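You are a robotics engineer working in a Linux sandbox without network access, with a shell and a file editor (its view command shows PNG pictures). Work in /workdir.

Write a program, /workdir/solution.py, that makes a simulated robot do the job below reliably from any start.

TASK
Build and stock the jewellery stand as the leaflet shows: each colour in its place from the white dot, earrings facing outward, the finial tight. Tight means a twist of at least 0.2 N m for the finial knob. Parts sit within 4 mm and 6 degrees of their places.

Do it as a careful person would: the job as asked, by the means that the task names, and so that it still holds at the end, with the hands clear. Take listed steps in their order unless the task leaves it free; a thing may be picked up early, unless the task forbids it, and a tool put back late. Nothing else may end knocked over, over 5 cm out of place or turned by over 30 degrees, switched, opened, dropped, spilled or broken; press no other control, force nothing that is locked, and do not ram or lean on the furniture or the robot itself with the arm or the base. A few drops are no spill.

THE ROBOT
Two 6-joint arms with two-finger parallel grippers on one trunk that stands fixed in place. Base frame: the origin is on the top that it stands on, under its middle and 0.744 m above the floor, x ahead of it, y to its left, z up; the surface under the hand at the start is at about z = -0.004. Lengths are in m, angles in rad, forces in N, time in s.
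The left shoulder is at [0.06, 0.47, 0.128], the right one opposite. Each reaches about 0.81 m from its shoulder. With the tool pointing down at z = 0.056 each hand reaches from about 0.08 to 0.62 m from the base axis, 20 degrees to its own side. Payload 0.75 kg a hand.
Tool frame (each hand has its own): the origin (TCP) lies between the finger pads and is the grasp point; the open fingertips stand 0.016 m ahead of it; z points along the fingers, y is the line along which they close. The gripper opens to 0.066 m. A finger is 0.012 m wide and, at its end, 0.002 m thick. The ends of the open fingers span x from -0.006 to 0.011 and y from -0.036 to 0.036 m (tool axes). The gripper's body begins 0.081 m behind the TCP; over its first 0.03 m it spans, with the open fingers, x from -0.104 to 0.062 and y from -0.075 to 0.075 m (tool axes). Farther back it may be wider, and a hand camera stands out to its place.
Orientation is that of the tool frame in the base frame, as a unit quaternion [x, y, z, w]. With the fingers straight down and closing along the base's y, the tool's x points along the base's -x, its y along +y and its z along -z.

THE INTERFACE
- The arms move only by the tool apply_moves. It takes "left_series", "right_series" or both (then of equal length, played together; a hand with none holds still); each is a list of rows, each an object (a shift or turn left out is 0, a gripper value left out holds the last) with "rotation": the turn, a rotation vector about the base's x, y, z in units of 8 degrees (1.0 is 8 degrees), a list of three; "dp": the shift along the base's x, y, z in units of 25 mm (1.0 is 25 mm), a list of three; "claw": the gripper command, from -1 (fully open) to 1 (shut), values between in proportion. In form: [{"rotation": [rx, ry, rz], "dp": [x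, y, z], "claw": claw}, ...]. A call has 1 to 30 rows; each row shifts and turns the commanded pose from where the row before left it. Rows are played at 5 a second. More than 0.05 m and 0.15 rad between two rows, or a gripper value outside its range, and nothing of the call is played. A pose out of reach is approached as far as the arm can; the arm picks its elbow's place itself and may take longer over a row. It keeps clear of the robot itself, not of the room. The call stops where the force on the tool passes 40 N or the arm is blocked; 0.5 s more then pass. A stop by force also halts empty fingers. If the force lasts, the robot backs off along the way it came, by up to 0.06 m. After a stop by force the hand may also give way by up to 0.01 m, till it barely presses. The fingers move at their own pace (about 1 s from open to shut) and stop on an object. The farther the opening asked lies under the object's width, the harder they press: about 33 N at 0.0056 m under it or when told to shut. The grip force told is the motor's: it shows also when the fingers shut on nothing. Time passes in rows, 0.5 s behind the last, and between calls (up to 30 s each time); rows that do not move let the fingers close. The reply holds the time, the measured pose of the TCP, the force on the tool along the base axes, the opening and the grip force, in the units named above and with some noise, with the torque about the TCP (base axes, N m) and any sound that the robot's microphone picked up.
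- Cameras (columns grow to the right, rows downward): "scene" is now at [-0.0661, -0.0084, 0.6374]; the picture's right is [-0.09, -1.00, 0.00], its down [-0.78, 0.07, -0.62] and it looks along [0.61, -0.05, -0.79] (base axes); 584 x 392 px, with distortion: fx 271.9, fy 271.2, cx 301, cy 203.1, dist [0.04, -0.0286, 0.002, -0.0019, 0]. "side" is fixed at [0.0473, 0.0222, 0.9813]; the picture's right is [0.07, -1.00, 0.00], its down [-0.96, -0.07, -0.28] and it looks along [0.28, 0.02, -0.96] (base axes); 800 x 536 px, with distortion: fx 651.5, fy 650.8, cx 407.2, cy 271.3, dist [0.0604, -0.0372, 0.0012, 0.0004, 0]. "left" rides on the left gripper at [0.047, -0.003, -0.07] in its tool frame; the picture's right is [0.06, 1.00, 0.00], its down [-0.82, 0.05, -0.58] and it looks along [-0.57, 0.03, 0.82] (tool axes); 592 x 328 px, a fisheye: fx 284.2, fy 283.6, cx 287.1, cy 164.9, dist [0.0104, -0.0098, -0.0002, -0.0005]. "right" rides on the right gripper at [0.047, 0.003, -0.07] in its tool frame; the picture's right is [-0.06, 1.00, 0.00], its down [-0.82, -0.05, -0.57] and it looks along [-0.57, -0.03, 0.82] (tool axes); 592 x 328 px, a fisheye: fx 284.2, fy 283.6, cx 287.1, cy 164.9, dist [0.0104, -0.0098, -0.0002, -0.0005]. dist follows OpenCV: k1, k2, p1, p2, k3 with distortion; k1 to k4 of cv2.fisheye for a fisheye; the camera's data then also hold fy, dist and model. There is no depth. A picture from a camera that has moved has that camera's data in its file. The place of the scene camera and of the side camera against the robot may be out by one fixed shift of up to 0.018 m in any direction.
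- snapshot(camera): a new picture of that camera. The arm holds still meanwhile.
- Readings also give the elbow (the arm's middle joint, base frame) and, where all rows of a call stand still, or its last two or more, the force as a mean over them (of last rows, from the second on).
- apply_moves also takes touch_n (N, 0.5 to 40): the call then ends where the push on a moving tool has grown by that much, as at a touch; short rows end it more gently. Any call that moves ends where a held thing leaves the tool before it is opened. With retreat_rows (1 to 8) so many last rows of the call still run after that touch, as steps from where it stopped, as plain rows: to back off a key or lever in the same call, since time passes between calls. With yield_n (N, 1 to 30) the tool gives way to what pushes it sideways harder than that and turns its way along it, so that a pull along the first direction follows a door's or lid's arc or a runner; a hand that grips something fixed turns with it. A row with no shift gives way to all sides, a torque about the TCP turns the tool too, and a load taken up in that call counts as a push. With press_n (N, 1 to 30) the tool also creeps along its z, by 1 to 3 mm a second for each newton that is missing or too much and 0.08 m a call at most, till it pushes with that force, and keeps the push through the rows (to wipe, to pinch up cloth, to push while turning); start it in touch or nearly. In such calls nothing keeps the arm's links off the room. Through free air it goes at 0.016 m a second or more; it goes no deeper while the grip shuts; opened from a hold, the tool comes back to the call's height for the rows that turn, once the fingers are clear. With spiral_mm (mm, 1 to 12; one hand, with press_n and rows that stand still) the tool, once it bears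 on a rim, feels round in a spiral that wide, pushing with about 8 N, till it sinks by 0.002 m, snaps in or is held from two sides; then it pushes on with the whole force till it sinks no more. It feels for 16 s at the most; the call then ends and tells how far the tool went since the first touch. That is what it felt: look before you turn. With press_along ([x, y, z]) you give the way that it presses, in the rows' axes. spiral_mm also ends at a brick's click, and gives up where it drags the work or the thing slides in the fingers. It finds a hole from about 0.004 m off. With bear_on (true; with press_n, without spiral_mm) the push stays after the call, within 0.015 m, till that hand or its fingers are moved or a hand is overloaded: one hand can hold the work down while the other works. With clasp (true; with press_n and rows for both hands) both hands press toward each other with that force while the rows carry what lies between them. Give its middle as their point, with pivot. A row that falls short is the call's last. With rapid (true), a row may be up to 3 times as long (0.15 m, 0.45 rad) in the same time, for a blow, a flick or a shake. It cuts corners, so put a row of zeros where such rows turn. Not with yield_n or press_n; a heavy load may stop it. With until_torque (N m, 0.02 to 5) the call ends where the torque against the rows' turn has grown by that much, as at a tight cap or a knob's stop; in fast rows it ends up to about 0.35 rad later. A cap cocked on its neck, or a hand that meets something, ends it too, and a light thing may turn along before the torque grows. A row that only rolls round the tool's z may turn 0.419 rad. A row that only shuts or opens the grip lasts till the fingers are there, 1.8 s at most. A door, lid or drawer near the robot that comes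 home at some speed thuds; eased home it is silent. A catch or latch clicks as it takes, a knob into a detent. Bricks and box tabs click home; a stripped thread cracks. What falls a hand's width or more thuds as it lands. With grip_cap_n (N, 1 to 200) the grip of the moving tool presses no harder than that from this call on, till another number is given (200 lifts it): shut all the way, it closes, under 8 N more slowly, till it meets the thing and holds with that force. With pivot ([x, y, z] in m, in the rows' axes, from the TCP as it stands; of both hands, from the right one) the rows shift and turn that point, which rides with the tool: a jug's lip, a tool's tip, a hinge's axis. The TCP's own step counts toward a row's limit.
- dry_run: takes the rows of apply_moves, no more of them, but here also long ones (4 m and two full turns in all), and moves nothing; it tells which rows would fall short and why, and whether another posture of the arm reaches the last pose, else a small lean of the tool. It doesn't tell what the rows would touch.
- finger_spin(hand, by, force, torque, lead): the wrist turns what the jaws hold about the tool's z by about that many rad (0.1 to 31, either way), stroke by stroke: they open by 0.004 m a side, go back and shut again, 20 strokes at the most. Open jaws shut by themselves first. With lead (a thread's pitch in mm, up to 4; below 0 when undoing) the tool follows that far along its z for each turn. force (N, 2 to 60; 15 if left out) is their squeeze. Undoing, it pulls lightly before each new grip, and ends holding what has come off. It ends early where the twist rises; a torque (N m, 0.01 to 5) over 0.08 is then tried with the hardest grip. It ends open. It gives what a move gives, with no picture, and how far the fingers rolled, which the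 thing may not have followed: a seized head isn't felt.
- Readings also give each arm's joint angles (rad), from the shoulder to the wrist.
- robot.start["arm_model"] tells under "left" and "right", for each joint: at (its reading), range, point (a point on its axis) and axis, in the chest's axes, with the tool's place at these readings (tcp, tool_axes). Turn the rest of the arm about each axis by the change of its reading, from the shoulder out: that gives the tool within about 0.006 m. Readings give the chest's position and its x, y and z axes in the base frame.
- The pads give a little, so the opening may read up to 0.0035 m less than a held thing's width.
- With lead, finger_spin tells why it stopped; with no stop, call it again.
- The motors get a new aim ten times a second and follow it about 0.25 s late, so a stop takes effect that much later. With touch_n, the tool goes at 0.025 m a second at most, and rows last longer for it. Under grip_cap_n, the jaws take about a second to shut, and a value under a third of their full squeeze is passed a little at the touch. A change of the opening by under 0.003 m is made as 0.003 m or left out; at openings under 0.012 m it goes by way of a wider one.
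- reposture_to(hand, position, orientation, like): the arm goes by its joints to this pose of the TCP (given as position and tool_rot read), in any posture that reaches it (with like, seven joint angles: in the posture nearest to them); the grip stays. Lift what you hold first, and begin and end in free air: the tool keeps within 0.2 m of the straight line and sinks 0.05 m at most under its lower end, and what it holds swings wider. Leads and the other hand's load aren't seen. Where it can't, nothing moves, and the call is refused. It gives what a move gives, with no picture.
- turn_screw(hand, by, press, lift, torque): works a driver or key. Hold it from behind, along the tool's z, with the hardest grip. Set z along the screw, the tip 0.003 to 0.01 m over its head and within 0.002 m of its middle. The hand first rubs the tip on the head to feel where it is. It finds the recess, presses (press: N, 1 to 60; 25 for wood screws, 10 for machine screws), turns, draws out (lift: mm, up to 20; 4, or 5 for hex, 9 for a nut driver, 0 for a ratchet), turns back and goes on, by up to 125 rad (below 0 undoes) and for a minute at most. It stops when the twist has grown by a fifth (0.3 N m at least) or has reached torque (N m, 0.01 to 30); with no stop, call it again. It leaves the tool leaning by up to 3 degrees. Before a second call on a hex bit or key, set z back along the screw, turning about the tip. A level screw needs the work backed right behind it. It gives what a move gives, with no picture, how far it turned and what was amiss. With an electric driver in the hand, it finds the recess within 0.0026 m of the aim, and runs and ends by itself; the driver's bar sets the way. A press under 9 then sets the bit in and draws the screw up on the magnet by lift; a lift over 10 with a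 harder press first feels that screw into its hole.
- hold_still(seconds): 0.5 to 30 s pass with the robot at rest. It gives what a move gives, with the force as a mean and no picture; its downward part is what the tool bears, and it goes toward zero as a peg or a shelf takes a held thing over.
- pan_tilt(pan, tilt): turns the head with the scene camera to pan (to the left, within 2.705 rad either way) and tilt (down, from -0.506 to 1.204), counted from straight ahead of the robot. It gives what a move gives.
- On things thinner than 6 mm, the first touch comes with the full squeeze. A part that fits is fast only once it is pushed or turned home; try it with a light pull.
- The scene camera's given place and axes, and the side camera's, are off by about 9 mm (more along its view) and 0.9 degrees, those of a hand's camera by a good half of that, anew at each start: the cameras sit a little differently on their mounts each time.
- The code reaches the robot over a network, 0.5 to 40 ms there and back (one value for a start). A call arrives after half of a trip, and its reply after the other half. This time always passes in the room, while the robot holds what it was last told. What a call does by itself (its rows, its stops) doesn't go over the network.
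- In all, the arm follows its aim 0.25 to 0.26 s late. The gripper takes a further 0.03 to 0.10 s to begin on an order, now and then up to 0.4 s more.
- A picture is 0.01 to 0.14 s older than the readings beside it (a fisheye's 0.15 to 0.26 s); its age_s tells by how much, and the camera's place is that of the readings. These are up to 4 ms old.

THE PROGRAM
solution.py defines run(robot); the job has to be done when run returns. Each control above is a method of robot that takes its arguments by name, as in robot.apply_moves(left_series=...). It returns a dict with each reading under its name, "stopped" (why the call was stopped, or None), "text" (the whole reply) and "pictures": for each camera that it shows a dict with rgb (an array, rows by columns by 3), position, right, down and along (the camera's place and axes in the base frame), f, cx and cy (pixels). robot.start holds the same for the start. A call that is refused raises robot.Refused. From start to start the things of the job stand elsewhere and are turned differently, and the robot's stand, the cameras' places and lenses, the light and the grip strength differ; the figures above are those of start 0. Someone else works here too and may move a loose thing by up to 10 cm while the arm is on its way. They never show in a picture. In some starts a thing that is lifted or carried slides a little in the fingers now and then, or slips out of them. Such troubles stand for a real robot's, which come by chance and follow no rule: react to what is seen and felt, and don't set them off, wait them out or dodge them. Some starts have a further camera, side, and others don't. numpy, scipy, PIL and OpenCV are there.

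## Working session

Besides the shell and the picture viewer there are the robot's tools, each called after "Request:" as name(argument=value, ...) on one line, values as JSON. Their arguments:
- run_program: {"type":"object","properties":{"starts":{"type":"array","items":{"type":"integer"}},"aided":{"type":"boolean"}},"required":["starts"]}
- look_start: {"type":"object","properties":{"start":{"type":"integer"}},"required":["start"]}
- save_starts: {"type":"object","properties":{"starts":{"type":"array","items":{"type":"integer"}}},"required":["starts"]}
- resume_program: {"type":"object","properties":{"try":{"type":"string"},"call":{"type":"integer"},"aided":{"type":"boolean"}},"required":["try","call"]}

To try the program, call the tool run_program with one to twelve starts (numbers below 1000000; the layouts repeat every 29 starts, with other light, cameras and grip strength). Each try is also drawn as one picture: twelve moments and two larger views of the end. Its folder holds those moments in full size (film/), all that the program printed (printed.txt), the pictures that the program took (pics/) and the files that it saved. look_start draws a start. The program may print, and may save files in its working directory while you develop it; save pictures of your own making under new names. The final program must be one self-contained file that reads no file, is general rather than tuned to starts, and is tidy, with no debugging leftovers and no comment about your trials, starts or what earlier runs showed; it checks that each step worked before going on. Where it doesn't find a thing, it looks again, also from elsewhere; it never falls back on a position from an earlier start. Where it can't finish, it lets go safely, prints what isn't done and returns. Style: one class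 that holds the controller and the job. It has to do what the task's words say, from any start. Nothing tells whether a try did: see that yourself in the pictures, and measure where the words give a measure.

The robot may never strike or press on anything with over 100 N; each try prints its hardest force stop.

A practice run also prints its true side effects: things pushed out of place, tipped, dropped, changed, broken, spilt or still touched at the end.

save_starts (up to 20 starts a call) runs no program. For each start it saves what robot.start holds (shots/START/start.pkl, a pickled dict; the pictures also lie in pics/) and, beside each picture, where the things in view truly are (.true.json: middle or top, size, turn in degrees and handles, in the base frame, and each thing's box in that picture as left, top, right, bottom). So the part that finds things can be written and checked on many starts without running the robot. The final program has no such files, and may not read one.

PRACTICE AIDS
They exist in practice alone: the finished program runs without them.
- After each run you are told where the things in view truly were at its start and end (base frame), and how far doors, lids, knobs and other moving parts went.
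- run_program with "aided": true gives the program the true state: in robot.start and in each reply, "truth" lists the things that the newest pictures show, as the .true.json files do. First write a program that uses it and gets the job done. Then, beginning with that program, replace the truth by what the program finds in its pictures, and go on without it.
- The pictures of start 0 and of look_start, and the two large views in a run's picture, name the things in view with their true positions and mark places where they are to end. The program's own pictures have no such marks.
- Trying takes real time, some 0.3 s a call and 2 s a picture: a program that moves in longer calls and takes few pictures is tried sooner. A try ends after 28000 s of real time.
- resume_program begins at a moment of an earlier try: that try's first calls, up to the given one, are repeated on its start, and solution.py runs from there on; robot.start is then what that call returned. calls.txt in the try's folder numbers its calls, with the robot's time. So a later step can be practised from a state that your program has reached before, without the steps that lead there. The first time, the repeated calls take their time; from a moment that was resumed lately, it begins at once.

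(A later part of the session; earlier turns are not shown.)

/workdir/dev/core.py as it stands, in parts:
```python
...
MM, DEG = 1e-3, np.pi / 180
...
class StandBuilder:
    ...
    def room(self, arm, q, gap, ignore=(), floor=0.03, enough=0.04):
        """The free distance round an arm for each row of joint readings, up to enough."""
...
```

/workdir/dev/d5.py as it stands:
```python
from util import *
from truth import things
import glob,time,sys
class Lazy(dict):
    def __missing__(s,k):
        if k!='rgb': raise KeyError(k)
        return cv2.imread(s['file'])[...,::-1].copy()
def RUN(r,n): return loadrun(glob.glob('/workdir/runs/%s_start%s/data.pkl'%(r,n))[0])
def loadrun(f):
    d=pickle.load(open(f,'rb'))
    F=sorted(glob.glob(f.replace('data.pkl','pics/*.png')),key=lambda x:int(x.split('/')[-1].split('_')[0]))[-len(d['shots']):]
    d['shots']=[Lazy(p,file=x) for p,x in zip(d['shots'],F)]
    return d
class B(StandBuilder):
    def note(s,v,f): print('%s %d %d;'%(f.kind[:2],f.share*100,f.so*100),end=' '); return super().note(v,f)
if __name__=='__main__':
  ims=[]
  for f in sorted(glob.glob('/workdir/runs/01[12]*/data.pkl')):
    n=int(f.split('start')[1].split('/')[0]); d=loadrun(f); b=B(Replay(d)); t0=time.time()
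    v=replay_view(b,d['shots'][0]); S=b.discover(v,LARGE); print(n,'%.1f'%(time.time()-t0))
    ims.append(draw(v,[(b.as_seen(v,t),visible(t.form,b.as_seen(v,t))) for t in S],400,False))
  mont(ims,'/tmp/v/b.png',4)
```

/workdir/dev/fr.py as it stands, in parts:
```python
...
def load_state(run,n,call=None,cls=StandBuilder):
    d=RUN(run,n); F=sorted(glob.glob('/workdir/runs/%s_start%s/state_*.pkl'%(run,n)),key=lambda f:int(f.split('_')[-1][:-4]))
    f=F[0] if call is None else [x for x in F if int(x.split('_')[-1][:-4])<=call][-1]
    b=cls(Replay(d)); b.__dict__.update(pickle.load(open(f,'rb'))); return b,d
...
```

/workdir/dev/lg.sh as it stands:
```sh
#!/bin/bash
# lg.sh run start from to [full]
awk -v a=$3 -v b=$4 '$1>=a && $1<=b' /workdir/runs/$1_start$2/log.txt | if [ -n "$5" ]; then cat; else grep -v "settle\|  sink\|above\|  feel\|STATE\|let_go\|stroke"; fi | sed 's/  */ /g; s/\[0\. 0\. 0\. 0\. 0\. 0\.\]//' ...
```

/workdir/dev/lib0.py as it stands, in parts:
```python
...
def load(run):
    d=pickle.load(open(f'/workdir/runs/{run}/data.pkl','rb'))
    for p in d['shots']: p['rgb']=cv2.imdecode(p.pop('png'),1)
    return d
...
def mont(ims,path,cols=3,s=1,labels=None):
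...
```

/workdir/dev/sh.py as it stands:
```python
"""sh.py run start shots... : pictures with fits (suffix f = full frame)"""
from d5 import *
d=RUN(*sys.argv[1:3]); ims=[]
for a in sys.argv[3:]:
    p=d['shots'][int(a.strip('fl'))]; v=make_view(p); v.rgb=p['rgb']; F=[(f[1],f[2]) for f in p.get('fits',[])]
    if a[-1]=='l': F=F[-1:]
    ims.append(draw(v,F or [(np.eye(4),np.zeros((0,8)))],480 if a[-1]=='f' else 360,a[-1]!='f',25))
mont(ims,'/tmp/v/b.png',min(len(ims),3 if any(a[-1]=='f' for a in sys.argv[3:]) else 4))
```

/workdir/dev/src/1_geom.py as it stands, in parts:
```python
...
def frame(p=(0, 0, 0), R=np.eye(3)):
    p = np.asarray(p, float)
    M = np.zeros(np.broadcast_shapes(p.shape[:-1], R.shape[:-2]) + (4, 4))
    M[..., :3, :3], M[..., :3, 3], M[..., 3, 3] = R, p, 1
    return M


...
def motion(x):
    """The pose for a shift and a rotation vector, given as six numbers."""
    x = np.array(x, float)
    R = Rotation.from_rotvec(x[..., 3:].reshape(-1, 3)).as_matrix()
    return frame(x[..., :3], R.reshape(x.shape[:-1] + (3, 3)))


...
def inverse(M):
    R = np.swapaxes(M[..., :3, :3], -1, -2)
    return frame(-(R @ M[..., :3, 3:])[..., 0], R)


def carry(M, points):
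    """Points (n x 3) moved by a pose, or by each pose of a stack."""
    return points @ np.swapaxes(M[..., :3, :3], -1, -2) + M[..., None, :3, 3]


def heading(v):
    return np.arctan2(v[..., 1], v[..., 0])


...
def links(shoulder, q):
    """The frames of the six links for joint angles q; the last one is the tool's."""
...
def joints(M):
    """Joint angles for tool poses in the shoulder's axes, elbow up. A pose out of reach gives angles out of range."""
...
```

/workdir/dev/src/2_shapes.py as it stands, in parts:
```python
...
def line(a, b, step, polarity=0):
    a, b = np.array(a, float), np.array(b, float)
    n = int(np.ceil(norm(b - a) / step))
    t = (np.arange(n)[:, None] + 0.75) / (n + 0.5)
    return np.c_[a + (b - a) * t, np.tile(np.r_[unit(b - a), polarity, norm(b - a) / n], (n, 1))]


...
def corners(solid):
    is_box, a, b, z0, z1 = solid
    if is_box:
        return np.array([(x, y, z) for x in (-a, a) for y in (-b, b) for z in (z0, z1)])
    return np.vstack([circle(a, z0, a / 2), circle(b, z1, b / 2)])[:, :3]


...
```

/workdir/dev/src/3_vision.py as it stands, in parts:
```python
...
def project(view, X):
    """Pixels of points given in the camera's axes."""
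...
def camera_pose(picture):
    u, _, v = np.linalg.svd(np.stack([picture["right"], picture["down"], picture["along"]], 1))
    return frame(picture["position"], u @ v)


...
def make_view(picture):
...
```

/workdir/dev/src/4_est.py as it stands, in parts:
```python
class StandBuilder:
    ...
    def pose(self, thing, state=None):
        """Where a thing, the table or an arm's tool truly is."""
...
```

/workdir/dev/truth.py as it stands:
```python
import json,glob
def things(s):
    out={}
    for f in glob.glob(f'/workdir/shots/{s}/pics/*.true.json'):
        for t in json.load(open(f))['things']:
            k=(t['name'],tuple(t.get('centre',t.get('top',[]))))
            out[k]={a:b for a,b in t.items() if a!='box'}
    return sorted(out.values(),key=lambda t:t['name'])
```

```bash
cd /workdir/dev; ./lg.sh 039 60 562 640 full | head -90
```

```text
562 t1031 see cone 0.55 len198 sur0.7 [-0.3 -0.3 0. 0. 0. -0.1] #122
562 t1031 STATE cone
564 t1037 PICK cone None right tilt -0 w15 h29
566 t1044 see cone 0.71/0.71 len268 sur0.7 [ 0.1 0.4 0.2 0. -0. -0. ] #124
567 t1046 settle [-0.4 -0.4 -0.5] F [ 0. -0. 3.] o27.0 
568 t1046 see cone 0.73/0.73 len334 sur0.8 [ 0.1 -0.2 0.1 0. -0. -0. ] #125
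569 t1048 settle [-0.6 -0. 0.6] F [ 1. -0. 3.] o27.0 
570 t1048 see cone 0.70 len412 sur1.5 [-0.1 0.1 0.2 0. -0. 0. ] #126
571 t1050 fingers 12.9 33.3
572 t1052 above [2.2 0.3 2.2] F [ 0. 1. -4.] o12.9 
573 t1058 INSERT 0.01
574 t1058 see cone 0.64/0.65 len243 sur1.1 [ 0.1 0. 0.4 -0.5 -0.3 0. ] #127
574 t1058 see base 0.84/0.84 len140 sur0.3 [ 0.1 0.1 0.1 0. 0. -0. ] #127
574 t1058 see tier 0.68/0.71 len430 sur1.6 [ 0.5 0.2 -0.3 -0.1 0. 0.1] #127
574 t1058 see post 0.65 len226 sur2.0 [ 0.1 0.1 -0.7 -0.1 -0. -0.1] #127
575 t1060 feel [ 0.4 -0. -2.1] F [5. 7. 1.] o12.9 rel [ 0.2 -0.5 38.9] tilt 0.8
576 t1062 feel [ 0.8 -0.1 -0.6] F [4. 6. 1.] o12.9 rel [ 0.8 -0.3 19. ] tilt 0.3
577 t1062 see base 0.81/0.88 len129 sur0.5 MOVED [ 9.8 -5.4 -0. -0. -0. 0. ] #128
577 t1062 see tier 0.09/0.64 len403 sur0.1 MOVED [-9.5 5.4 0. 0. -0. 7.1] #128
577 t1062 see post 0.49 len249 sur1.0 BAD  #128
578 t1064 settle [1.5 0.6 4. ] F [-4. -5. -2.] o12.9 rel [ 1.7 0.9 17.5] tilt 0.5
579 t1065 settle [ 0.7 -0.1 0.6] F [1. 1. 1.] o12.9 rel [ 0.8 -0.1 14.1] tilt 0.1
580 t1066 sink [0.1 0.1 1.9] F [1. 1. 2.] o12.9 rel [ 0.9 0. 12. ] tilt 0.1
581 t1068 sink [-0. -0.3 2.2] F [1. 1. 3.] o12.9 rel [ 0.8 -0.4 10.2] tilt 0.1
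582 t1070 sink [0.5 0. 3.6] F [1. 1. 7.] o12.9 rel [ 1.4 -0. 9.8] tilt 0.3
583 t1071 sink [ 1.4 -0.3 3.6] F [ 4. 2. 11.] o12.9 rel [ 2.5 -0.3 8.9] tilt 0.5
584 t1073 sink [ 1.6 -0.4 3.9] F [ 3. 1. 10.] o12.9 rel [ 2.7 -0.4 8.8] tilt 0.4
585 t1074 sink [ 2.3 -0.2 4.4] F [ 5. 2. 13.] o12.9 rel [ 3.4 -0.1 8.7] tilt 0.6
586 t1076 feel [0.3 0.2 0.9] F [-0. -0. -3.] o12.9 rel [ 3.7 0.1 16.4] tilt 0.5
587 t1077 settle [ 0.5 -1.3 -2.3] F [1. 1. 0.] o12.9 rel [ 0.4 -1.4 11.2] tilt 0.2
588 t1078 settle [0.1 0.1 0.2] F [-2. -4. -2.] o12.9 rel [ 0.2 0.1 13.7] tilt 0.1
589 t1080 sink [ 0. -0.2 1.2] F [1. 1. 2.] o12.9 rel [ 0.2 -0. 10.9] tilt 0.1
590 t1082 sink [0.8 0.2 2.5] F [2. 1. 6.] o12.9 rel [1.2 0.4 9.4] tilt 0.3
591 t1083 sink [1.1 0.3 3.8] F [2. 1. 8.] o12.9 rel [1.5 0.5 9.2] tilt 0.4
592 t1085 sink [2. 0.1 4.3] F [ 3. 1. 11.] o12.9 rel [2.5 0.3 9. ] tilt 0.6
593 t1086 feel [0.4 1. 2.8] F [ 2. 3. -1.] o12.9 rel [ 2.9 1.4 18.3] tilt 0.7
594 t1088 settle [-0.1 -0.5 0.1] F [2. 2. 2.] o12.9 rel [-0.5 -0.2 13.6] tilt 0.1
595 t1089 sink [-0.5 -0.1 0.3] F [1. 1. 3.] o12.9 rel [-0.9 -0.4 9.9] tilt 0.2
596 t1091 sink [ 2. -0.9 2.6] F [ 3. 2. 10.] o12.9 rel [ 1.7 -1.1 8.6] tilt 0.3
597 t1092 sink [ 2.5 -0.2 3.7] F [ 4. 2. 11.] o12.9 rel [ 2.3 -0.2 8.3] tilt 0.5
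598 t1094 sink [ 2.5 -0.2 4.3] F [ 3. 2. 10.] o12.9 rel [ 2.3 -0.2 8.1] tilt 0.5
599 t1095 feel [0.5 1.1 3.6] F [-0. -1. -3.] o12.9 rel [ 2.8 0.9 19.1] tilt 0.5
600 t1097 settle [1.5 1.7 4.9] F [2. 4. 1.] o12.9 rel [ 1.8 1.1 18.4] tilt 0.4
601 t1098 settle [ 0.4 -0.1 -1.5] F [4. 6. 1.] o12.9 rel [ 0.4 -0.9 12. ] tilt 0.1
602 t1100 sink [ 1.2 -0.4 0.8] F [2. 1. 8.] o12.9 rel [ 1.9 -1.2 8.8] tilt 0.2
603 t1102 sink [1.4 0. 1.9] F [ 3. 3. 10.] o12.9 rel [ 2. -0.7 6.6] tilt 0.3
604 t1103 sink [1.3 0.2 3.1] F [2. 2. 9.] o12.9 rel [ 1.9 -0.5 5.7] tilt 0.3
605 t1105 sink [-0.3 0.9 2.3] F [2. 3. 9.] o12.8 rel [0.2 0.2 4. ] tilt 0.4
606 t1106 sink [-0.4 1.4 2.8] F [ 2. 3. 11.] o12.8 rel [-0. 1.9 2.8] tilt 0.8
607 t1108 sink [-0.4 1.4 3.8] F [1. 1. 9.] o12.8 rel [-0. 1.9 2.8] tilt 0.8
608 t1109 sink [-0.1 1.3 3.6] F [0. 1. 9.] o12.8 rel [0.3 1.8 2.6] tilt 0.7
609 t1111 sink [0.2 0.7 3.2] F [ 3. 4. 13.] o12.8 rel [0.6 1.2 2.2] tilt 0.8
610 t1112 let_go [-0.3 -0.2 0.5] F [0. 0. 3.] o12.8 rel [0.2 0.9 2.7] tilt 0.7
611 t1113 fingers 26.9 0.1
612 t1116 above [ 0.2 -0.1 -1.4] F [-0. 0. -3.] o26.9 
613 t1116 see cone 0.11 len210 sur0.7 BAD  #129
615 t1121 see cone 0.25 len164 sur0.9 BAD  #130
617 t1123 see base 0.62/0.69 len504 sur0.9 MOVED [-0.3 -0.4 -0.2 -0. -0. -7.5] #131
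619 t1126 see cone 0.18 len150 sur0.4 BAD  #132
621 t1128 see cone 0.15 len201 sur0.4 BAD  #133
621 t1128 FORGET cone None [ 0.3 -0.06 0.12]
621 t1128 TROUBLE cone it did not stay in its place
621 t1128 STATE cone
621 t1128 RUMMAGE cone [ 0.3 -0.06 0.02]
629 t1152 tumble [ 0.35 -0.26 0.02] tilt 82 #136
637 t1192 tumble [ 0.36 -0.26 0.02] tilt 85 #139
637 t1192 FALLEN cone [ 0.36 -0.26 0.02] tilt 85
637 t1192 see cone 0.27 len109 sur0.4 BAD  #139
637 t1192 see cone 0.40 len89 sur0.3 BAD  #139
637 t1192 see cone 0.37 len84 sur0.4 BAD  #139
```

```bash
cd /workdir/dev; cat rec.py | head -50; sed -n 95,108p ../runs/039_start118/calls.txt; python - <<'P'
from d5 import *
for run,n,c in (('039','118',102),('039','60',1463)):
    d=RUN(run,n)
    for k in range(c-3,c+2):
        x=d['calls'][k]; r=x['r'] if 'r' in x else x
        print(k,{a:b for a,b in x.items() if a in('where','name')}, [r.get('right_'+z) for z in ('position','wrist_force','joint angles','elbow')] if isinstance(r,dict) else x.keys())
    print(x.keys())
    for t in d['things']:
        if t[0] in('leaflet','block','rack','pedestal','sign'): print(t[0],t[2][:3,3].round(3),heading(t[2][:,0])/DEG)
P
```

```text
from util import *
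import time,traceback
class Rec:
    """records readings and pictures"""
    def __init__(s,r): s.r=r; s.start=r.start; s.Refused=r.Refused; s.last=s.slim(r.start); s.shots=[]; s.log=[]; s.calls=[]; s.tag=''; s.truth=r.start.get('truth')
    def slim(s,d): return {k:v for k,v in d.items() if k not in('pictures','truth')}
    def where(s): return '/'.join(f.name for f in traceback.extract_stack() if f.filename.endswith('core.py'))
    def snapshot(s,camera):
        r=s.r.snapshot(camera=camera); p=dict(r['pictures'][camera],cam=camera,tag=s.where(),read=s.last,truth=r.get('truth'),call=len(s.calls)); s.truth=r.get('truth')
        p.pop('rgb'); s.shots.append(p); s.calls.append(('snapshot',camera,len(s.shots)-1,p['tag'])); return r
    def __getattr__(s,n):
        def f(**k):
            r=getattr(s.r,n)(**k); s.last=s.slim(r); s.calls.append((n,k,s.last,s.where())); return r
        return f
    def save(s,**k): pickle.dump(dict(start=s.slim(s.start),shots=s.shots,log=s.log,calls=s.calls,**k),open('data.pkl','wb'))
95 304.9 s apply_moves
96 308.2 s apply_moves
97 308.3 s snapshot
98 314.9 s apply_moves
99 314.9 s snapshot
100 323.1 s apply_moves
101 323.1 s snapshot
102 326.1 s apply_moves
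103 330.7 s apply_moves
104 334.8 s apply_moves
105 334.9 s snapshot
106 341.1 s apply_moves
107 346.9 s apply_moves
108 346.9 s snapshotTraceback (most recent call last):
  File "<stdin>", line 6, in <module>
AttributeError: 'tuple' object has no attribute 'items'
```

View /workdir/runs/039_start60/film.png

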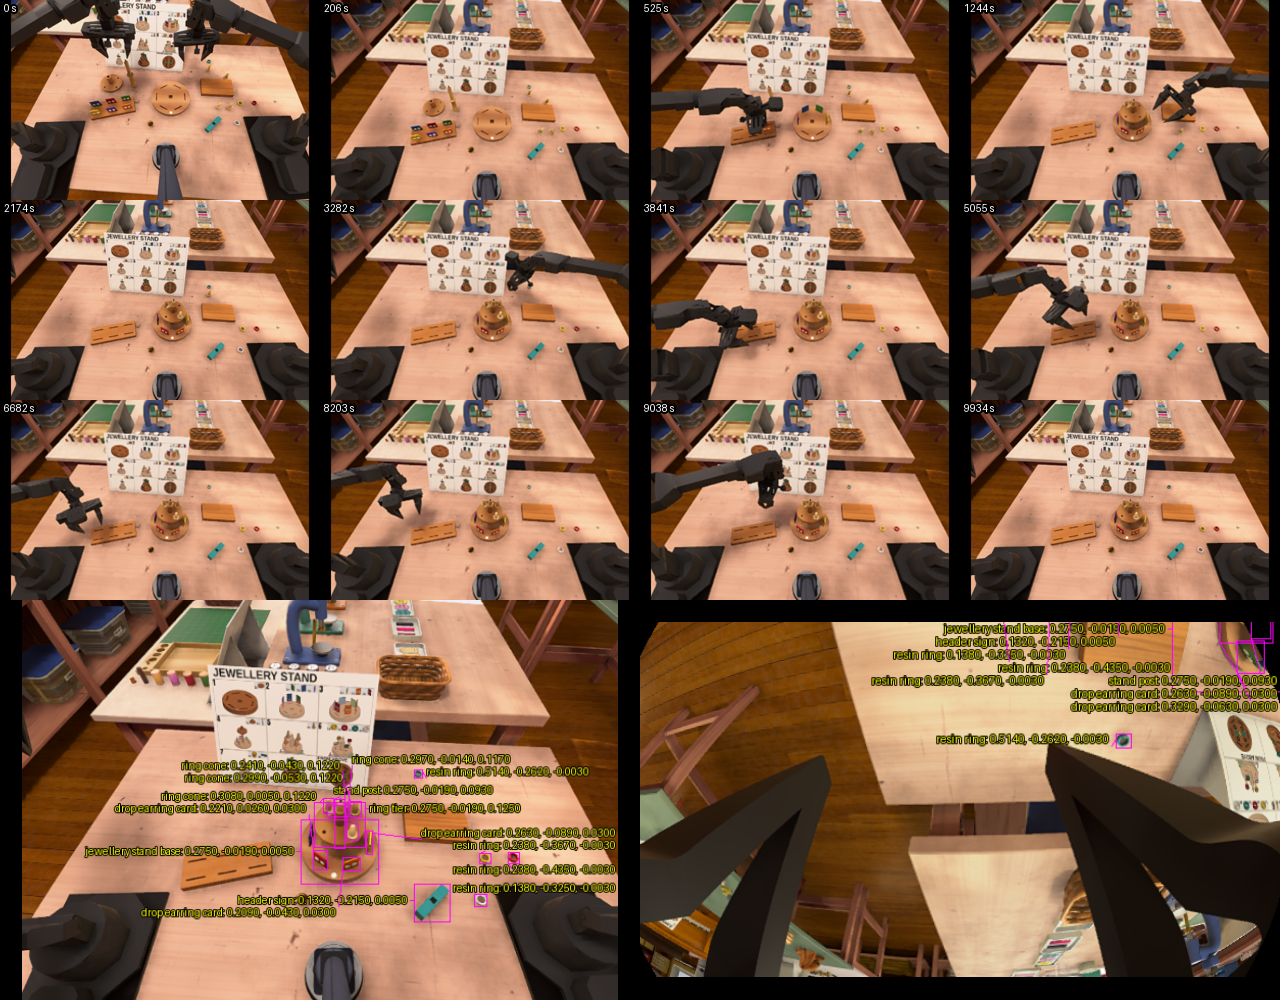

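```bash
cd /workdir/dev; python - <<'P'
from d5 import *
for run,n,c in (('039','118',102),('039','60',1463)):
    d=RUN(run,n)
    for k in range(c-3,c+2):
        x=d['calls'][k]; r=x[2]
        if x[0]=='snapshot': continue
        print(k,x[3],list(x[1]),len(list(x[1].values())[0]), [r.get('right_'+z) for z in ('position','wrist_force','moment','joint angles','elbow')],r['left_position'])
    x=d['calls'][c-1]
    print(np.array([r['dp']+r['rotation'] for r in x[1]['right_series']]).round(2)[:8])
    for t in d['things']:
        if t[0] in('leaflet','block','rack','pedestal','sign'): print(t[0],t[2][:3,3].round(3),heading(t[2][:,0])/DEG)
P
grep -c "force on the tool" ../runs/03[0-9]*/log.txt | grep -v ":0"
```

```text
99 work/persist/prepare/search/survey/look_at/travel/follow/play ['right_series'] 27 [[0.6155, -0.2291, 0.1027], [-8.7, -1.9, -1.1], [-0.01, -0.01, -0.02], [0.248, 0.747, 0.0, 0.951, 0.552, 1.197, -1.18], [0.2999, -0.409, 0.3079]] [0.266, 0.4912, 0.3422]
101 work/persist/prepare/search/survey/look_at/travel/follow/play ['right_series'] 7 [[0.6368, -0.1974, 0.1021], [-2.7, -1.9, 7.0], [-0.18, -0.39, -0.83], [0.257, 0.853, 0.0, 0.817, 0.691, 1.171, -1.131], [0.3172, -0.403, 0.2799]] [0.2659, 0.4912, 0.3422]
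102 work/persist/prepare/search/survey/look_at/travel/park/travel/follow/play ['right_series'] 20 [[0.2657, -0.4914, 0.3342], [3.7, 0.6, 2.5], [0.02, -0.11, 0.0], [-0.103, -0.553, 0.0, 1.726, -0.002, 1.78, -0.03], [-0.0458, -0.4591, 0.415]] [0.266, 0.4911, 0.3422]
103 work/persist/prepare/search/survey/look_at/travel/follow/play ['left_series'] 18 [[0.265, -0.4926, 0.3347], [3.8, -0.9, 2.5], [0.0, -0.03, 0.02], [-0.103, -0.555, 0.0, 1.726, -0.007, 1.782, -0.024], [-0.0469, -0.4592, 0.414]] [0.1903, 0.319, 0.0914]
[[ 0.56  0.98 -0.15  0.62 -0.24  0.01]
 [ 0.31  0.51 -0.15  0.35 -0.09 -0.01]
 [ 0.15  0.25 -0.08  0.18 -0.04 -0.01]
 [ 0.05  0.08 -0.03  0.06 -0.01 -0.  ]
 [ 0.    0.    0.    0.    0.    0.  ]
 [ 0.    0.    0.    0.    0.    0.  ]
 [ 0.    0.    0.    0.    0.    0.  ]]
pedestal [ 0.06  0.47 -0.01] 0.0
pedestal [ 0.06 -0.47 -0.01] 0.0
leaflet [ 0.49  0.11 -0.01] -97.14819004159567
block [ 0.34 -0.27 -0.01] 85.1726060308536
rack [ 0.23  0.24 -0.01] -79.56473432564805
sign [ 0.28 -0.04  0.16] -105.08217412491041
1460 work/fit_all/persist/fit_next/pair/search/rummage/look_at/travel/follow/play ['right_series'] 20 [[0.6179, -0.3941, 0.1685], [-4.4, 1.5, 1.0], [-0.08, 0.02, -0.04], [-0.183, 0.826, 0.0, 0.843, 1.091, 1.651, 1.379], [0.3169, -0.5178, 0.288]] [0.2667, 0.4908, 0.3404]
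1462 work/fit_all/persist/fit_next/pair/search/rummage/look_at/travel/follow/play ['right_series'] 7 [[0.647, -0.3805, 0.1504], [5.7, -0.9, 1.9], [-0.14, 0.0, -0.21], [-0.152, 0.969, 0.0, 0.628, 1.096, 1.63, 1.588], [0.338, -0.5129, 0.249]] [0.2666, 0.4909, 0.3404]
1463 work/fit_all/persist/fit_next/pair/search/survey/look_at/travel/park/travel/follow/play ['right_series'] 22 [[0.2639, -0.4895, 0.3369], [2.0, -0.9, 3.2], [0.07, -0.02, 0.03], [-0.091, -0.559, 0.0, 1.721, -0.005, 1.789, 0.003], [-0.048, -0.46, 0.4141]] [0.2666, 0.4908, 0.3404]
1464 work/fit_all/persist/fit_next/pair/search/survey/look_at/travel/follow/play ['left_series'] 16 [[0.2638, -0.4895, 0.3369], [3.4, -0.4, 3.1], [0.08, -0.03, 0.03], [-0.091, -0.559, 0.0, 1.721, -0.005, 1.789, 0.003], [-0.048, -0.46, 0.4141]] [0.4055, 0.243, 0.1002]
[[ 0.71  0.72 -0.8  -0.01 -0.03 -0.  ]
 [ 0.34  0.38 -0.59  0.02  0.03  0.  ]
 [ 0.15  0.2  -0.3   0.01  0.02  0.  ]
 [ 0.05  0.07 -0.1   0.    0.01  0.  ]
 [ 0.    0.    0.    0.    0.    0.  ]
 [ 0.    0.    0.    0.    0.    0.  ]
 [ 0.    0.    0.    0.    0.    0.  ]]
pedestal [ 0.06  0.47 -0.01] 0.0
pedestal [ 0.06 -0.47 -0.01] 0.0
leaflet [ 0.48  0.11 -0.01] -95.9562942071359
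block [ 0.33 -0.27 -0.01] -95.119889175942
rack [ 0.23  0.24 -0.01] -79.0376515490983
sign [ 0.13 -0.22 -0.01] -49.935320546473086
../runs/039_start118/log.txt:1
../runs/039_start60/log.txt:1
```

```bash
cd /workdir/dev; cat fr.py | head -30; python - <<'P'
from d5 import *
for run,n,c in (('039','118',102),('039','60',1463)):
    d=RUN(run,n)
    x=d['calls'][c-1]; print(x[2]['text']); r0=d['calls'][c-3][2]
    print(r0['time'],x[2]['time'],d['calls'][c-2][:3])
P
ls ../runs/039_start118/film
```

```text
"""forced replay of survey views on a saved state"""
from d5 import *
def load_state(run,n,call=None,cls=StandBuilder):
    d=RUN(run,n); F=sorted(glob.glob('/workdir/runs/%s_start%s/state_*.pkl'%(run,n)),key=lambda f:int(f.split('_')[-1][:-4]))
    f=F[0] if call is None else [x for x in F if int(x.split('_')[-1][:-4])<=call][-1]
    b=cls(Replay(d)); b.__dict__.update(pickle.load(open(f,'rb'))); return b,d
if __name__=='__main__':
  for n in sys.argv[2:]:
    b,d=load_state(sys.argv[1],n) if glob.glob('/workdir/runs/%s_start%s/state_*'%(sys.argv[1],n)) else (None,None)
    old=[(t.kind,b.middle(t)) for t in b.loose(SMALL)]; b.things=[t for t in b.things if t.kind not in SMALL]; b.hints=[]; k=0
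    for p in d['shots']:
        if 'survey' in p['tag']: b.discover(replay_view(b,p),SMALL); k+=1
    print(n,k,'views',len(b.loose(SMALL)),'things; hints',[(h.kind,int(1e3*min(norm((m-h.place*b.scale)[:2]) for _,m in old))) for h in b.hints])
time: 326.1
left_position: [0.2659, 0.4912, 0.3422]
left_tool_rot: [-0.05, 0.994, 0.008, 0.097]
left_wrist_force: [-0.3, -0.6, -1.3]
left_moment: [0.03, -0.08, 0.02]
left_opening: 0.0661
left_gripper_force: 0.0
left_joint angles: [-0.094, -0.548, 0.0, 1.696, -0.009, 1.798, 0.003]
left_elbow: [-0.0451, 0.4599, 0.4151]
right_position: [0.6368, -0.1974, 0.1021]
right_tool_rot: [-0.53, 0.769, 0.238, 0.267]
right_wrist_force: [-2.7, -1.9, 7.0]
right_moment: [-0.18, -0.39, -0.83]
right_opening: 0.0644
right_gripper_force: 0.0
right_joint angles: [0.257, 0.853, 0.0, 0.817, 0.691, 1.171, -1.131]
right_elbow: [0.3172, -0.403, 0.2799]
right joints allow a turn about the tool's z of: [4.189, -1.745]
chest position: [0.0001, -0.0001, 0.1279]
chest axes: [[1.0, 0.0001, 0.0002], [-0.0001, 1.0, 0.0], [-0.0002, 0.0, 1.0]]
head pan, tilt: [0.0, 0.922]
stops so far: 1, the hardest at 53 N
stopped in row 5 (right hand): the force on the tool passed its limit at 53 N (the readings are from after the stop); the commanded pose is now the measured one
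323.1 326.1 ('snapshot', 'right', 44)
time: 4387.7
left_position: [0.2666, 0.4909, 0.3404]
left_tool_rot: [-0.051, 0.994, 0.005, 0.096]
left_wrist_force: [-1.5, -0.6, -1.5]
left_moment: [0.02, -0.07, 0.05]
left_opening: 0.066
left_gripper_force: 0.0
left_joint angles: [-0.099, -0.546, 0.0, 1.7, -0.002, 1.796, 0.002]
left_elbow: [-0.044, 0.46, 0.415]
right_position: [0.647, -0.3805, 0.1504]
right_tool_rot: [0.647, 0.556, 0.368, -0.37]
right_wrist_force: [5.7, -0.9, 1.9]
right_moment: [-0.14, 0.0, -0.21]
right_opening: 0.066
right_gripper_force: 0.0
right_joint angles: [-0.152, 0.969, 0.0, 0.628, 1.096, 1.63, 1.588]
right_elbow: [0.338, -0.5129, 0.249]
right joints allow a turn about the tool's z of: [1.396, -4.538]
chest position: [-0.0001, 0.0002, 0.1282]
chest axes: [[1.0, 0.0002, 0.0], [-0.0002, 1.0, 0.0], [0.0, 0.0, 1.0]]
head pan, tilt: [0.0, 0.922]
stops so far: 1, the hardest at 40 N
stopped in row 5 (right hand): the force on the tool passed its limit at 40 N (the readings are from after the stop); the commanded pose is now the measured one
4367.0 4387.7 ('snapshot', 'right', 466)
00_0s.png
01_93s.png
02_210s.png
03_432s.png
04_823s.png
05_1127s.png
06_1544s.png
07_2104s.png
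08_2875s.png
09_3374s.png
10_3944s.png
11_4370s.png
```

```bash
cd /workdir/dev; python sh.py 039 118 43f 44f; python - <<'P'
from fr import *
b,d=load_state('039','118',127)
a=b.arms[1]
q0=np.array([0.248, 0.747, 0.951, 0.552, 1.197, -1.18])*a.signs; q1=np.array([0.257, 0.853, 0.817, 0.691, 1.171, -1.131])*a.signs
M=links(a.shoulder,q0)[-1]
for r in d['calls'][101][1]['right_series']:
    M=frame(M[:3,3]+np.array(r['dp'])*.025,motion(np.r_[0,0,0,np.array(r['rotation'])*8*DEG])[:3,:3]@M[:3,:3]); q=joints(inverse(a.shoulder)@M)
    print(q.round(2),M[:3,3].round(3),b.room(a,q[None],WIDEST,enough=.1,floor=0))
L=b.the('leaflet'); print(L.form.solids, carry(b.pose(L),corners(L.form.solids[0])*b.scale).round(3))
print(carry(b.links(a,q1)[-1],HAND_BALLS[:,:3]).round(3))
P
```

```text
[ 0.26  0.81  0.88  0.64  1.16 -1.21] [ 0.63 -0.2   0.1 ] [0.06]
[ 0.27  0.85  0.84  0.69  1.14 -1.22] [ 0.64 -0.19  0.1 ] [0.05]
[ 0.27  0.88  0.81  0.71  1.13 -1.23] [ 0.64 -0.18  0.09] [0.05]
[ 0.27  0.88  0.81  0.72  1.12 -1.23] [ 0.64 -0.18  0.09] [0.05]
[ 0.27  0.88  0.81  0.72  1.12 -1.23] [ 0.64 -0.18  0.09] [0.05]
[ 0.27  0.88  0.81  0.72  1.12 -1.23] [ 0.64 -0.18  0.09] [0.05]
[ 0.27  0.88  0.81  0.72  1.12 -1.23] [ 0.64 -0.18  0.09] [0.05]
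[[1.   0.22 0.   0.   0.32]] [[ 0.51  0.32 -0.  ]
 [ 0.65  0.3   0.27]
 [ 0.51  0.32 -0.01]
 [ 0.65  0.3   0.27]
 [ 0.46 -0.1  -0.01]
 [ 0.6  -0.12  0.27]
 [ 0.46 -0.1  -0.01]
 [ 0.6  -0.12  0.27]]
[[ 0.67 -0.27  0.17]
 [ 0.64 -0.26  0.18]
 [ 0.6  -0.24  0.18]
 [ 0.57 -0.23  0.18]
 [ 0.61 -0.27  0.13]
 [ 0.61 -0.28  0.15]
 [ 0.64 -0.19  0.23]
 [ 0.63 -0.23  0.22]
 [ 0.62 -0.27  0.21]
 [ 0.61 -0.31  0.25]]
```

View /tmp/v/b.png

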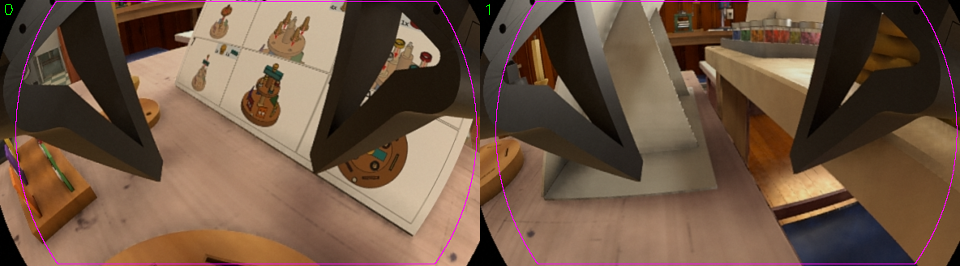

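```bash
cd /workdir/dev; python - <<'P'
from util import *
from truth import things
ims=[]; ext=[]
for n in range(29):
    T=things(n); P=np.array([t['centre'] for t in T]); ext.append([n,*P.min(0)[:2],*P.max(0)[:2]])
    d=pickle.load(open('/workdir/shots/%d/start.pkl'%n,'rb')); p=d['pictures']['scene']; v=make_view(p); im=np.ascontiguousarray(p['rgb']).copy(); E=inverse(camera_pose(p))
    for x in (.6,.7):
        pts=project(v,carry(E,line((x,-.6,0),(x,.6,0),.02)[:,:3])); cv2.polylines(im,[pts.round().astype(np.int32)],False,(0,255,0),1)
    for y in (-.6,.6):
        pts=project(v,carry(E,line((0,y,0),(.7,y,0),.02)[:,:3])); cv2.polylines(im,[pts.round().astype(np.int32)],False,(0,255,0),1)
    ims.append(cv2.resize(im[:290],None,fx=.55,fy=.55,interpolation=cv2.INTER_AREA))
e=np.array(ext); print(np.sort(e[:,1:],0).T.round(2))
mont(ims,'/tmp/v/b.png',5)
P
```

```text
[[ 0.02  0.06  0.07  0.09  0.09  0.09  0.1   0.11  0.11  0.13  0.13  0.14  0.15  0.15  0.18  0.18  0.18  0.18  0.18  0.19  0.19  0.19  0.19  0.2   0.21  0.21  0.21  0.22  0.25]
 [-0.48 -0.46 -0.44 -0.44 -0.44 -0.42 -0.42 -0.41 -0.41 -0.4  -0.38 -0.38 -0.37 -0.36 -0.35 -0.35 -0.32 -0.32 -0.31 -0.31 -0.3  -0.3  -0.3  -0.3  -0.29 -0.28 -0.28 -0.26 -0.24]
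 [ 0.44  0.46  0.47  0.47  0.49  0.49  0.49  0.49  0.5   0.51  0.51  0.52  0.52  0.53  0.54  0.55  0.55  0.56  0.57  0.57  0.58  0.58  0.59  0.6   0.6   0.63  0.63  0.64  0.64]
 [ 0.24  0.27  0.28  0.28  0.31  0.33  0.33  0.34  0.34  0.35  0.35  0.35  0.35  0.36  0.36  0.38  0.38  0.38  0.38  0.4   0.4   0.41  0.43  0.44  0.46  0.46  0.48  0.48  0.48]]
```

View /tmp/v/b.png

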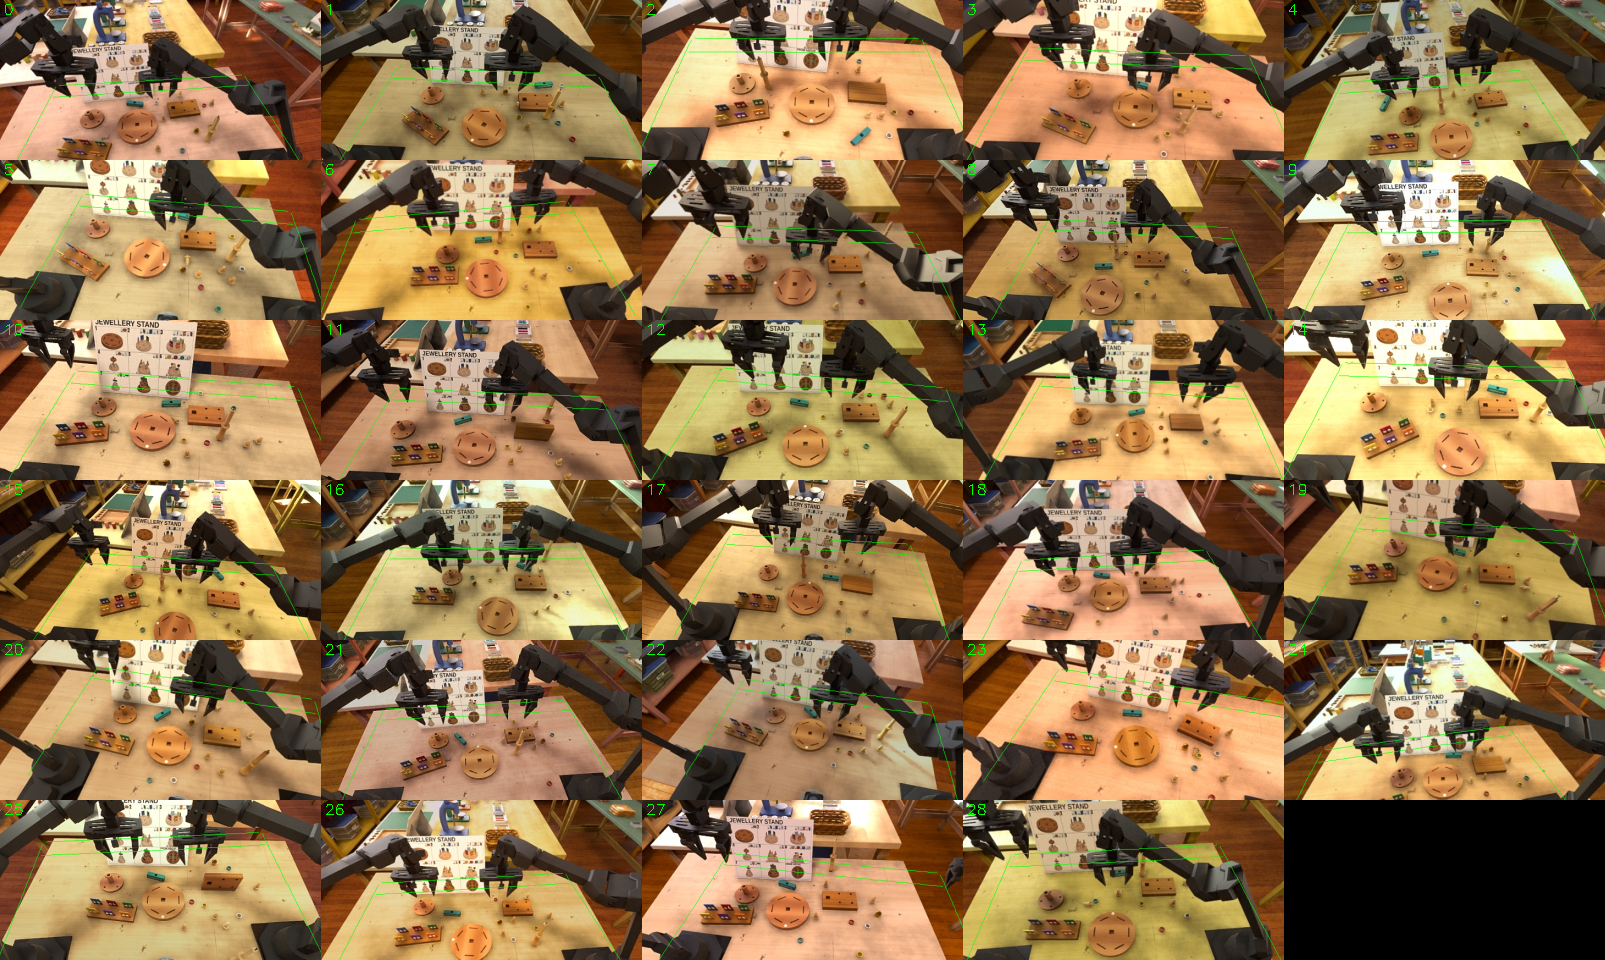

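```bash
cd /workdir/dev; grep "RUMMAGE\|FALLEN" ../runs/039_start60/log.txt | sed 's/  */ /g' | awk '{printf "%s ", $0; if (NR%2==0) print ""}' | sed 's/t[0-9]* //g; s/cone//g' | head -24; python sh.py 039 60 128f 129f 131f 134f 135f 136f
```

```text
621 RUMMAGE  [ 0.3 -0.06 0.02] 637 FALLEN  [ 0.36 -0.26 0.02] til85 
643 RUMMAGE  [ 0.17 -0. 0.01] 659 FALLEN  [0.15 0.06 0.02] til34 
672 RUMMAGE  [ 0.24 -0.07 0.01] 688 FALLEN  [ 0.35 -0.13 0.16] til27 
694 RUMMAGE  [ 0.17 -0.05 0.01] 708 FALLEN  [ 0.27 -0.15 0.15] til32 
712 RUMMAGE  [ 0.54 -0.14 0.01] 729 FALLEN  [ 0.48 -0.11 -0. ] til23 
733 RUMMAGE  [ 0.22 -0. 0.01] 751 FALLEN  [ 0.15 0.07 -0. ] til35 
756 RUMMAGE  [0.43 0.02 0.01] 772 FALLEN  [ 0.51 -0.1 0.15] til33 
776 RUMMAGE  [0.26 0.05 0.01] 792 FALLEN  [ 0.36 -0.05 0.16] til91 
796 RUMMAGE  [ 0.66 -0.13 0.01] 809 FALLEN  [ 0.71 -0.24 0.07] til79 
859 RUMMAGE  [ 0.3 -0.06 0.02] 873 FALLEN  [ 0.36 -0.23 0.02] til79 
878 RUMMAGE  [0.16 0.07 0.01] 893 FALLEN  [0.23 0.28 0.02] til80 
905 RUMMAGE  [ 0.34 -0.09 0.01] 919 FALLEN  [ 0.49 -0.1 0.09] til65 
925 RUMMAGE  [ 0.14 -0.18 0.01] 939 FALLEN  [ 0.13 -0.36 0.05] til125 
944 RUMMAGE  [ 0.19 -0.23 0.01] 959 FALLEN  [ 0.36 -0.22 0.02] til84 
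964 RUMMAGE  [ 0.41 -0.25 0.01] 978 FALLEN  [ 0.36 -0.26 0.02] til83 
984 RUMMAGE  [ 0.12 -0.24 0.01] 998 FALLEN  [ 0.17 -0.39 -0.01] til10 
1003 RUMMAGE  [ 0.41 -0.32 0.01] 1018 FALLEN  [ 0.36 -0.26 0.02] til84 
1023 RUMMAGE  [ 0.18 -0.36 0.01] 1036 FALLEN  [ 0.35 -0.38 0.02] til88 
1069 RUMMAGE  [ 0.3 -0.06 0.02] 1083 FALLEN  [ 0.36 -0.28 0.02] til75 
1088 RUMMAGE  [0.44 0.09 0.01] 1102 FALLEN  [ 0.49 0.14 -0. ] til9 
1113 RUMMAGE  [ 0.26 -0.21 0.01] 1127 FALLEN  [ 0.34 -0.38 0.02] til92 
1133 RUMMAGE  [ 0.23 -0.05 0.01] 1149 FALLEN  [0.19 0.01 0.16] til34 
1153 RUMMAGE  [0.07 0.07 0.01] 1169 FALLEN  [-0.01 -0.05 0.09] til45 
1173 RUMMAGE  [0.38 0.04 0.01] 1190 FALLEN  [ 0.48 -0.1 -0.01] til12 
```

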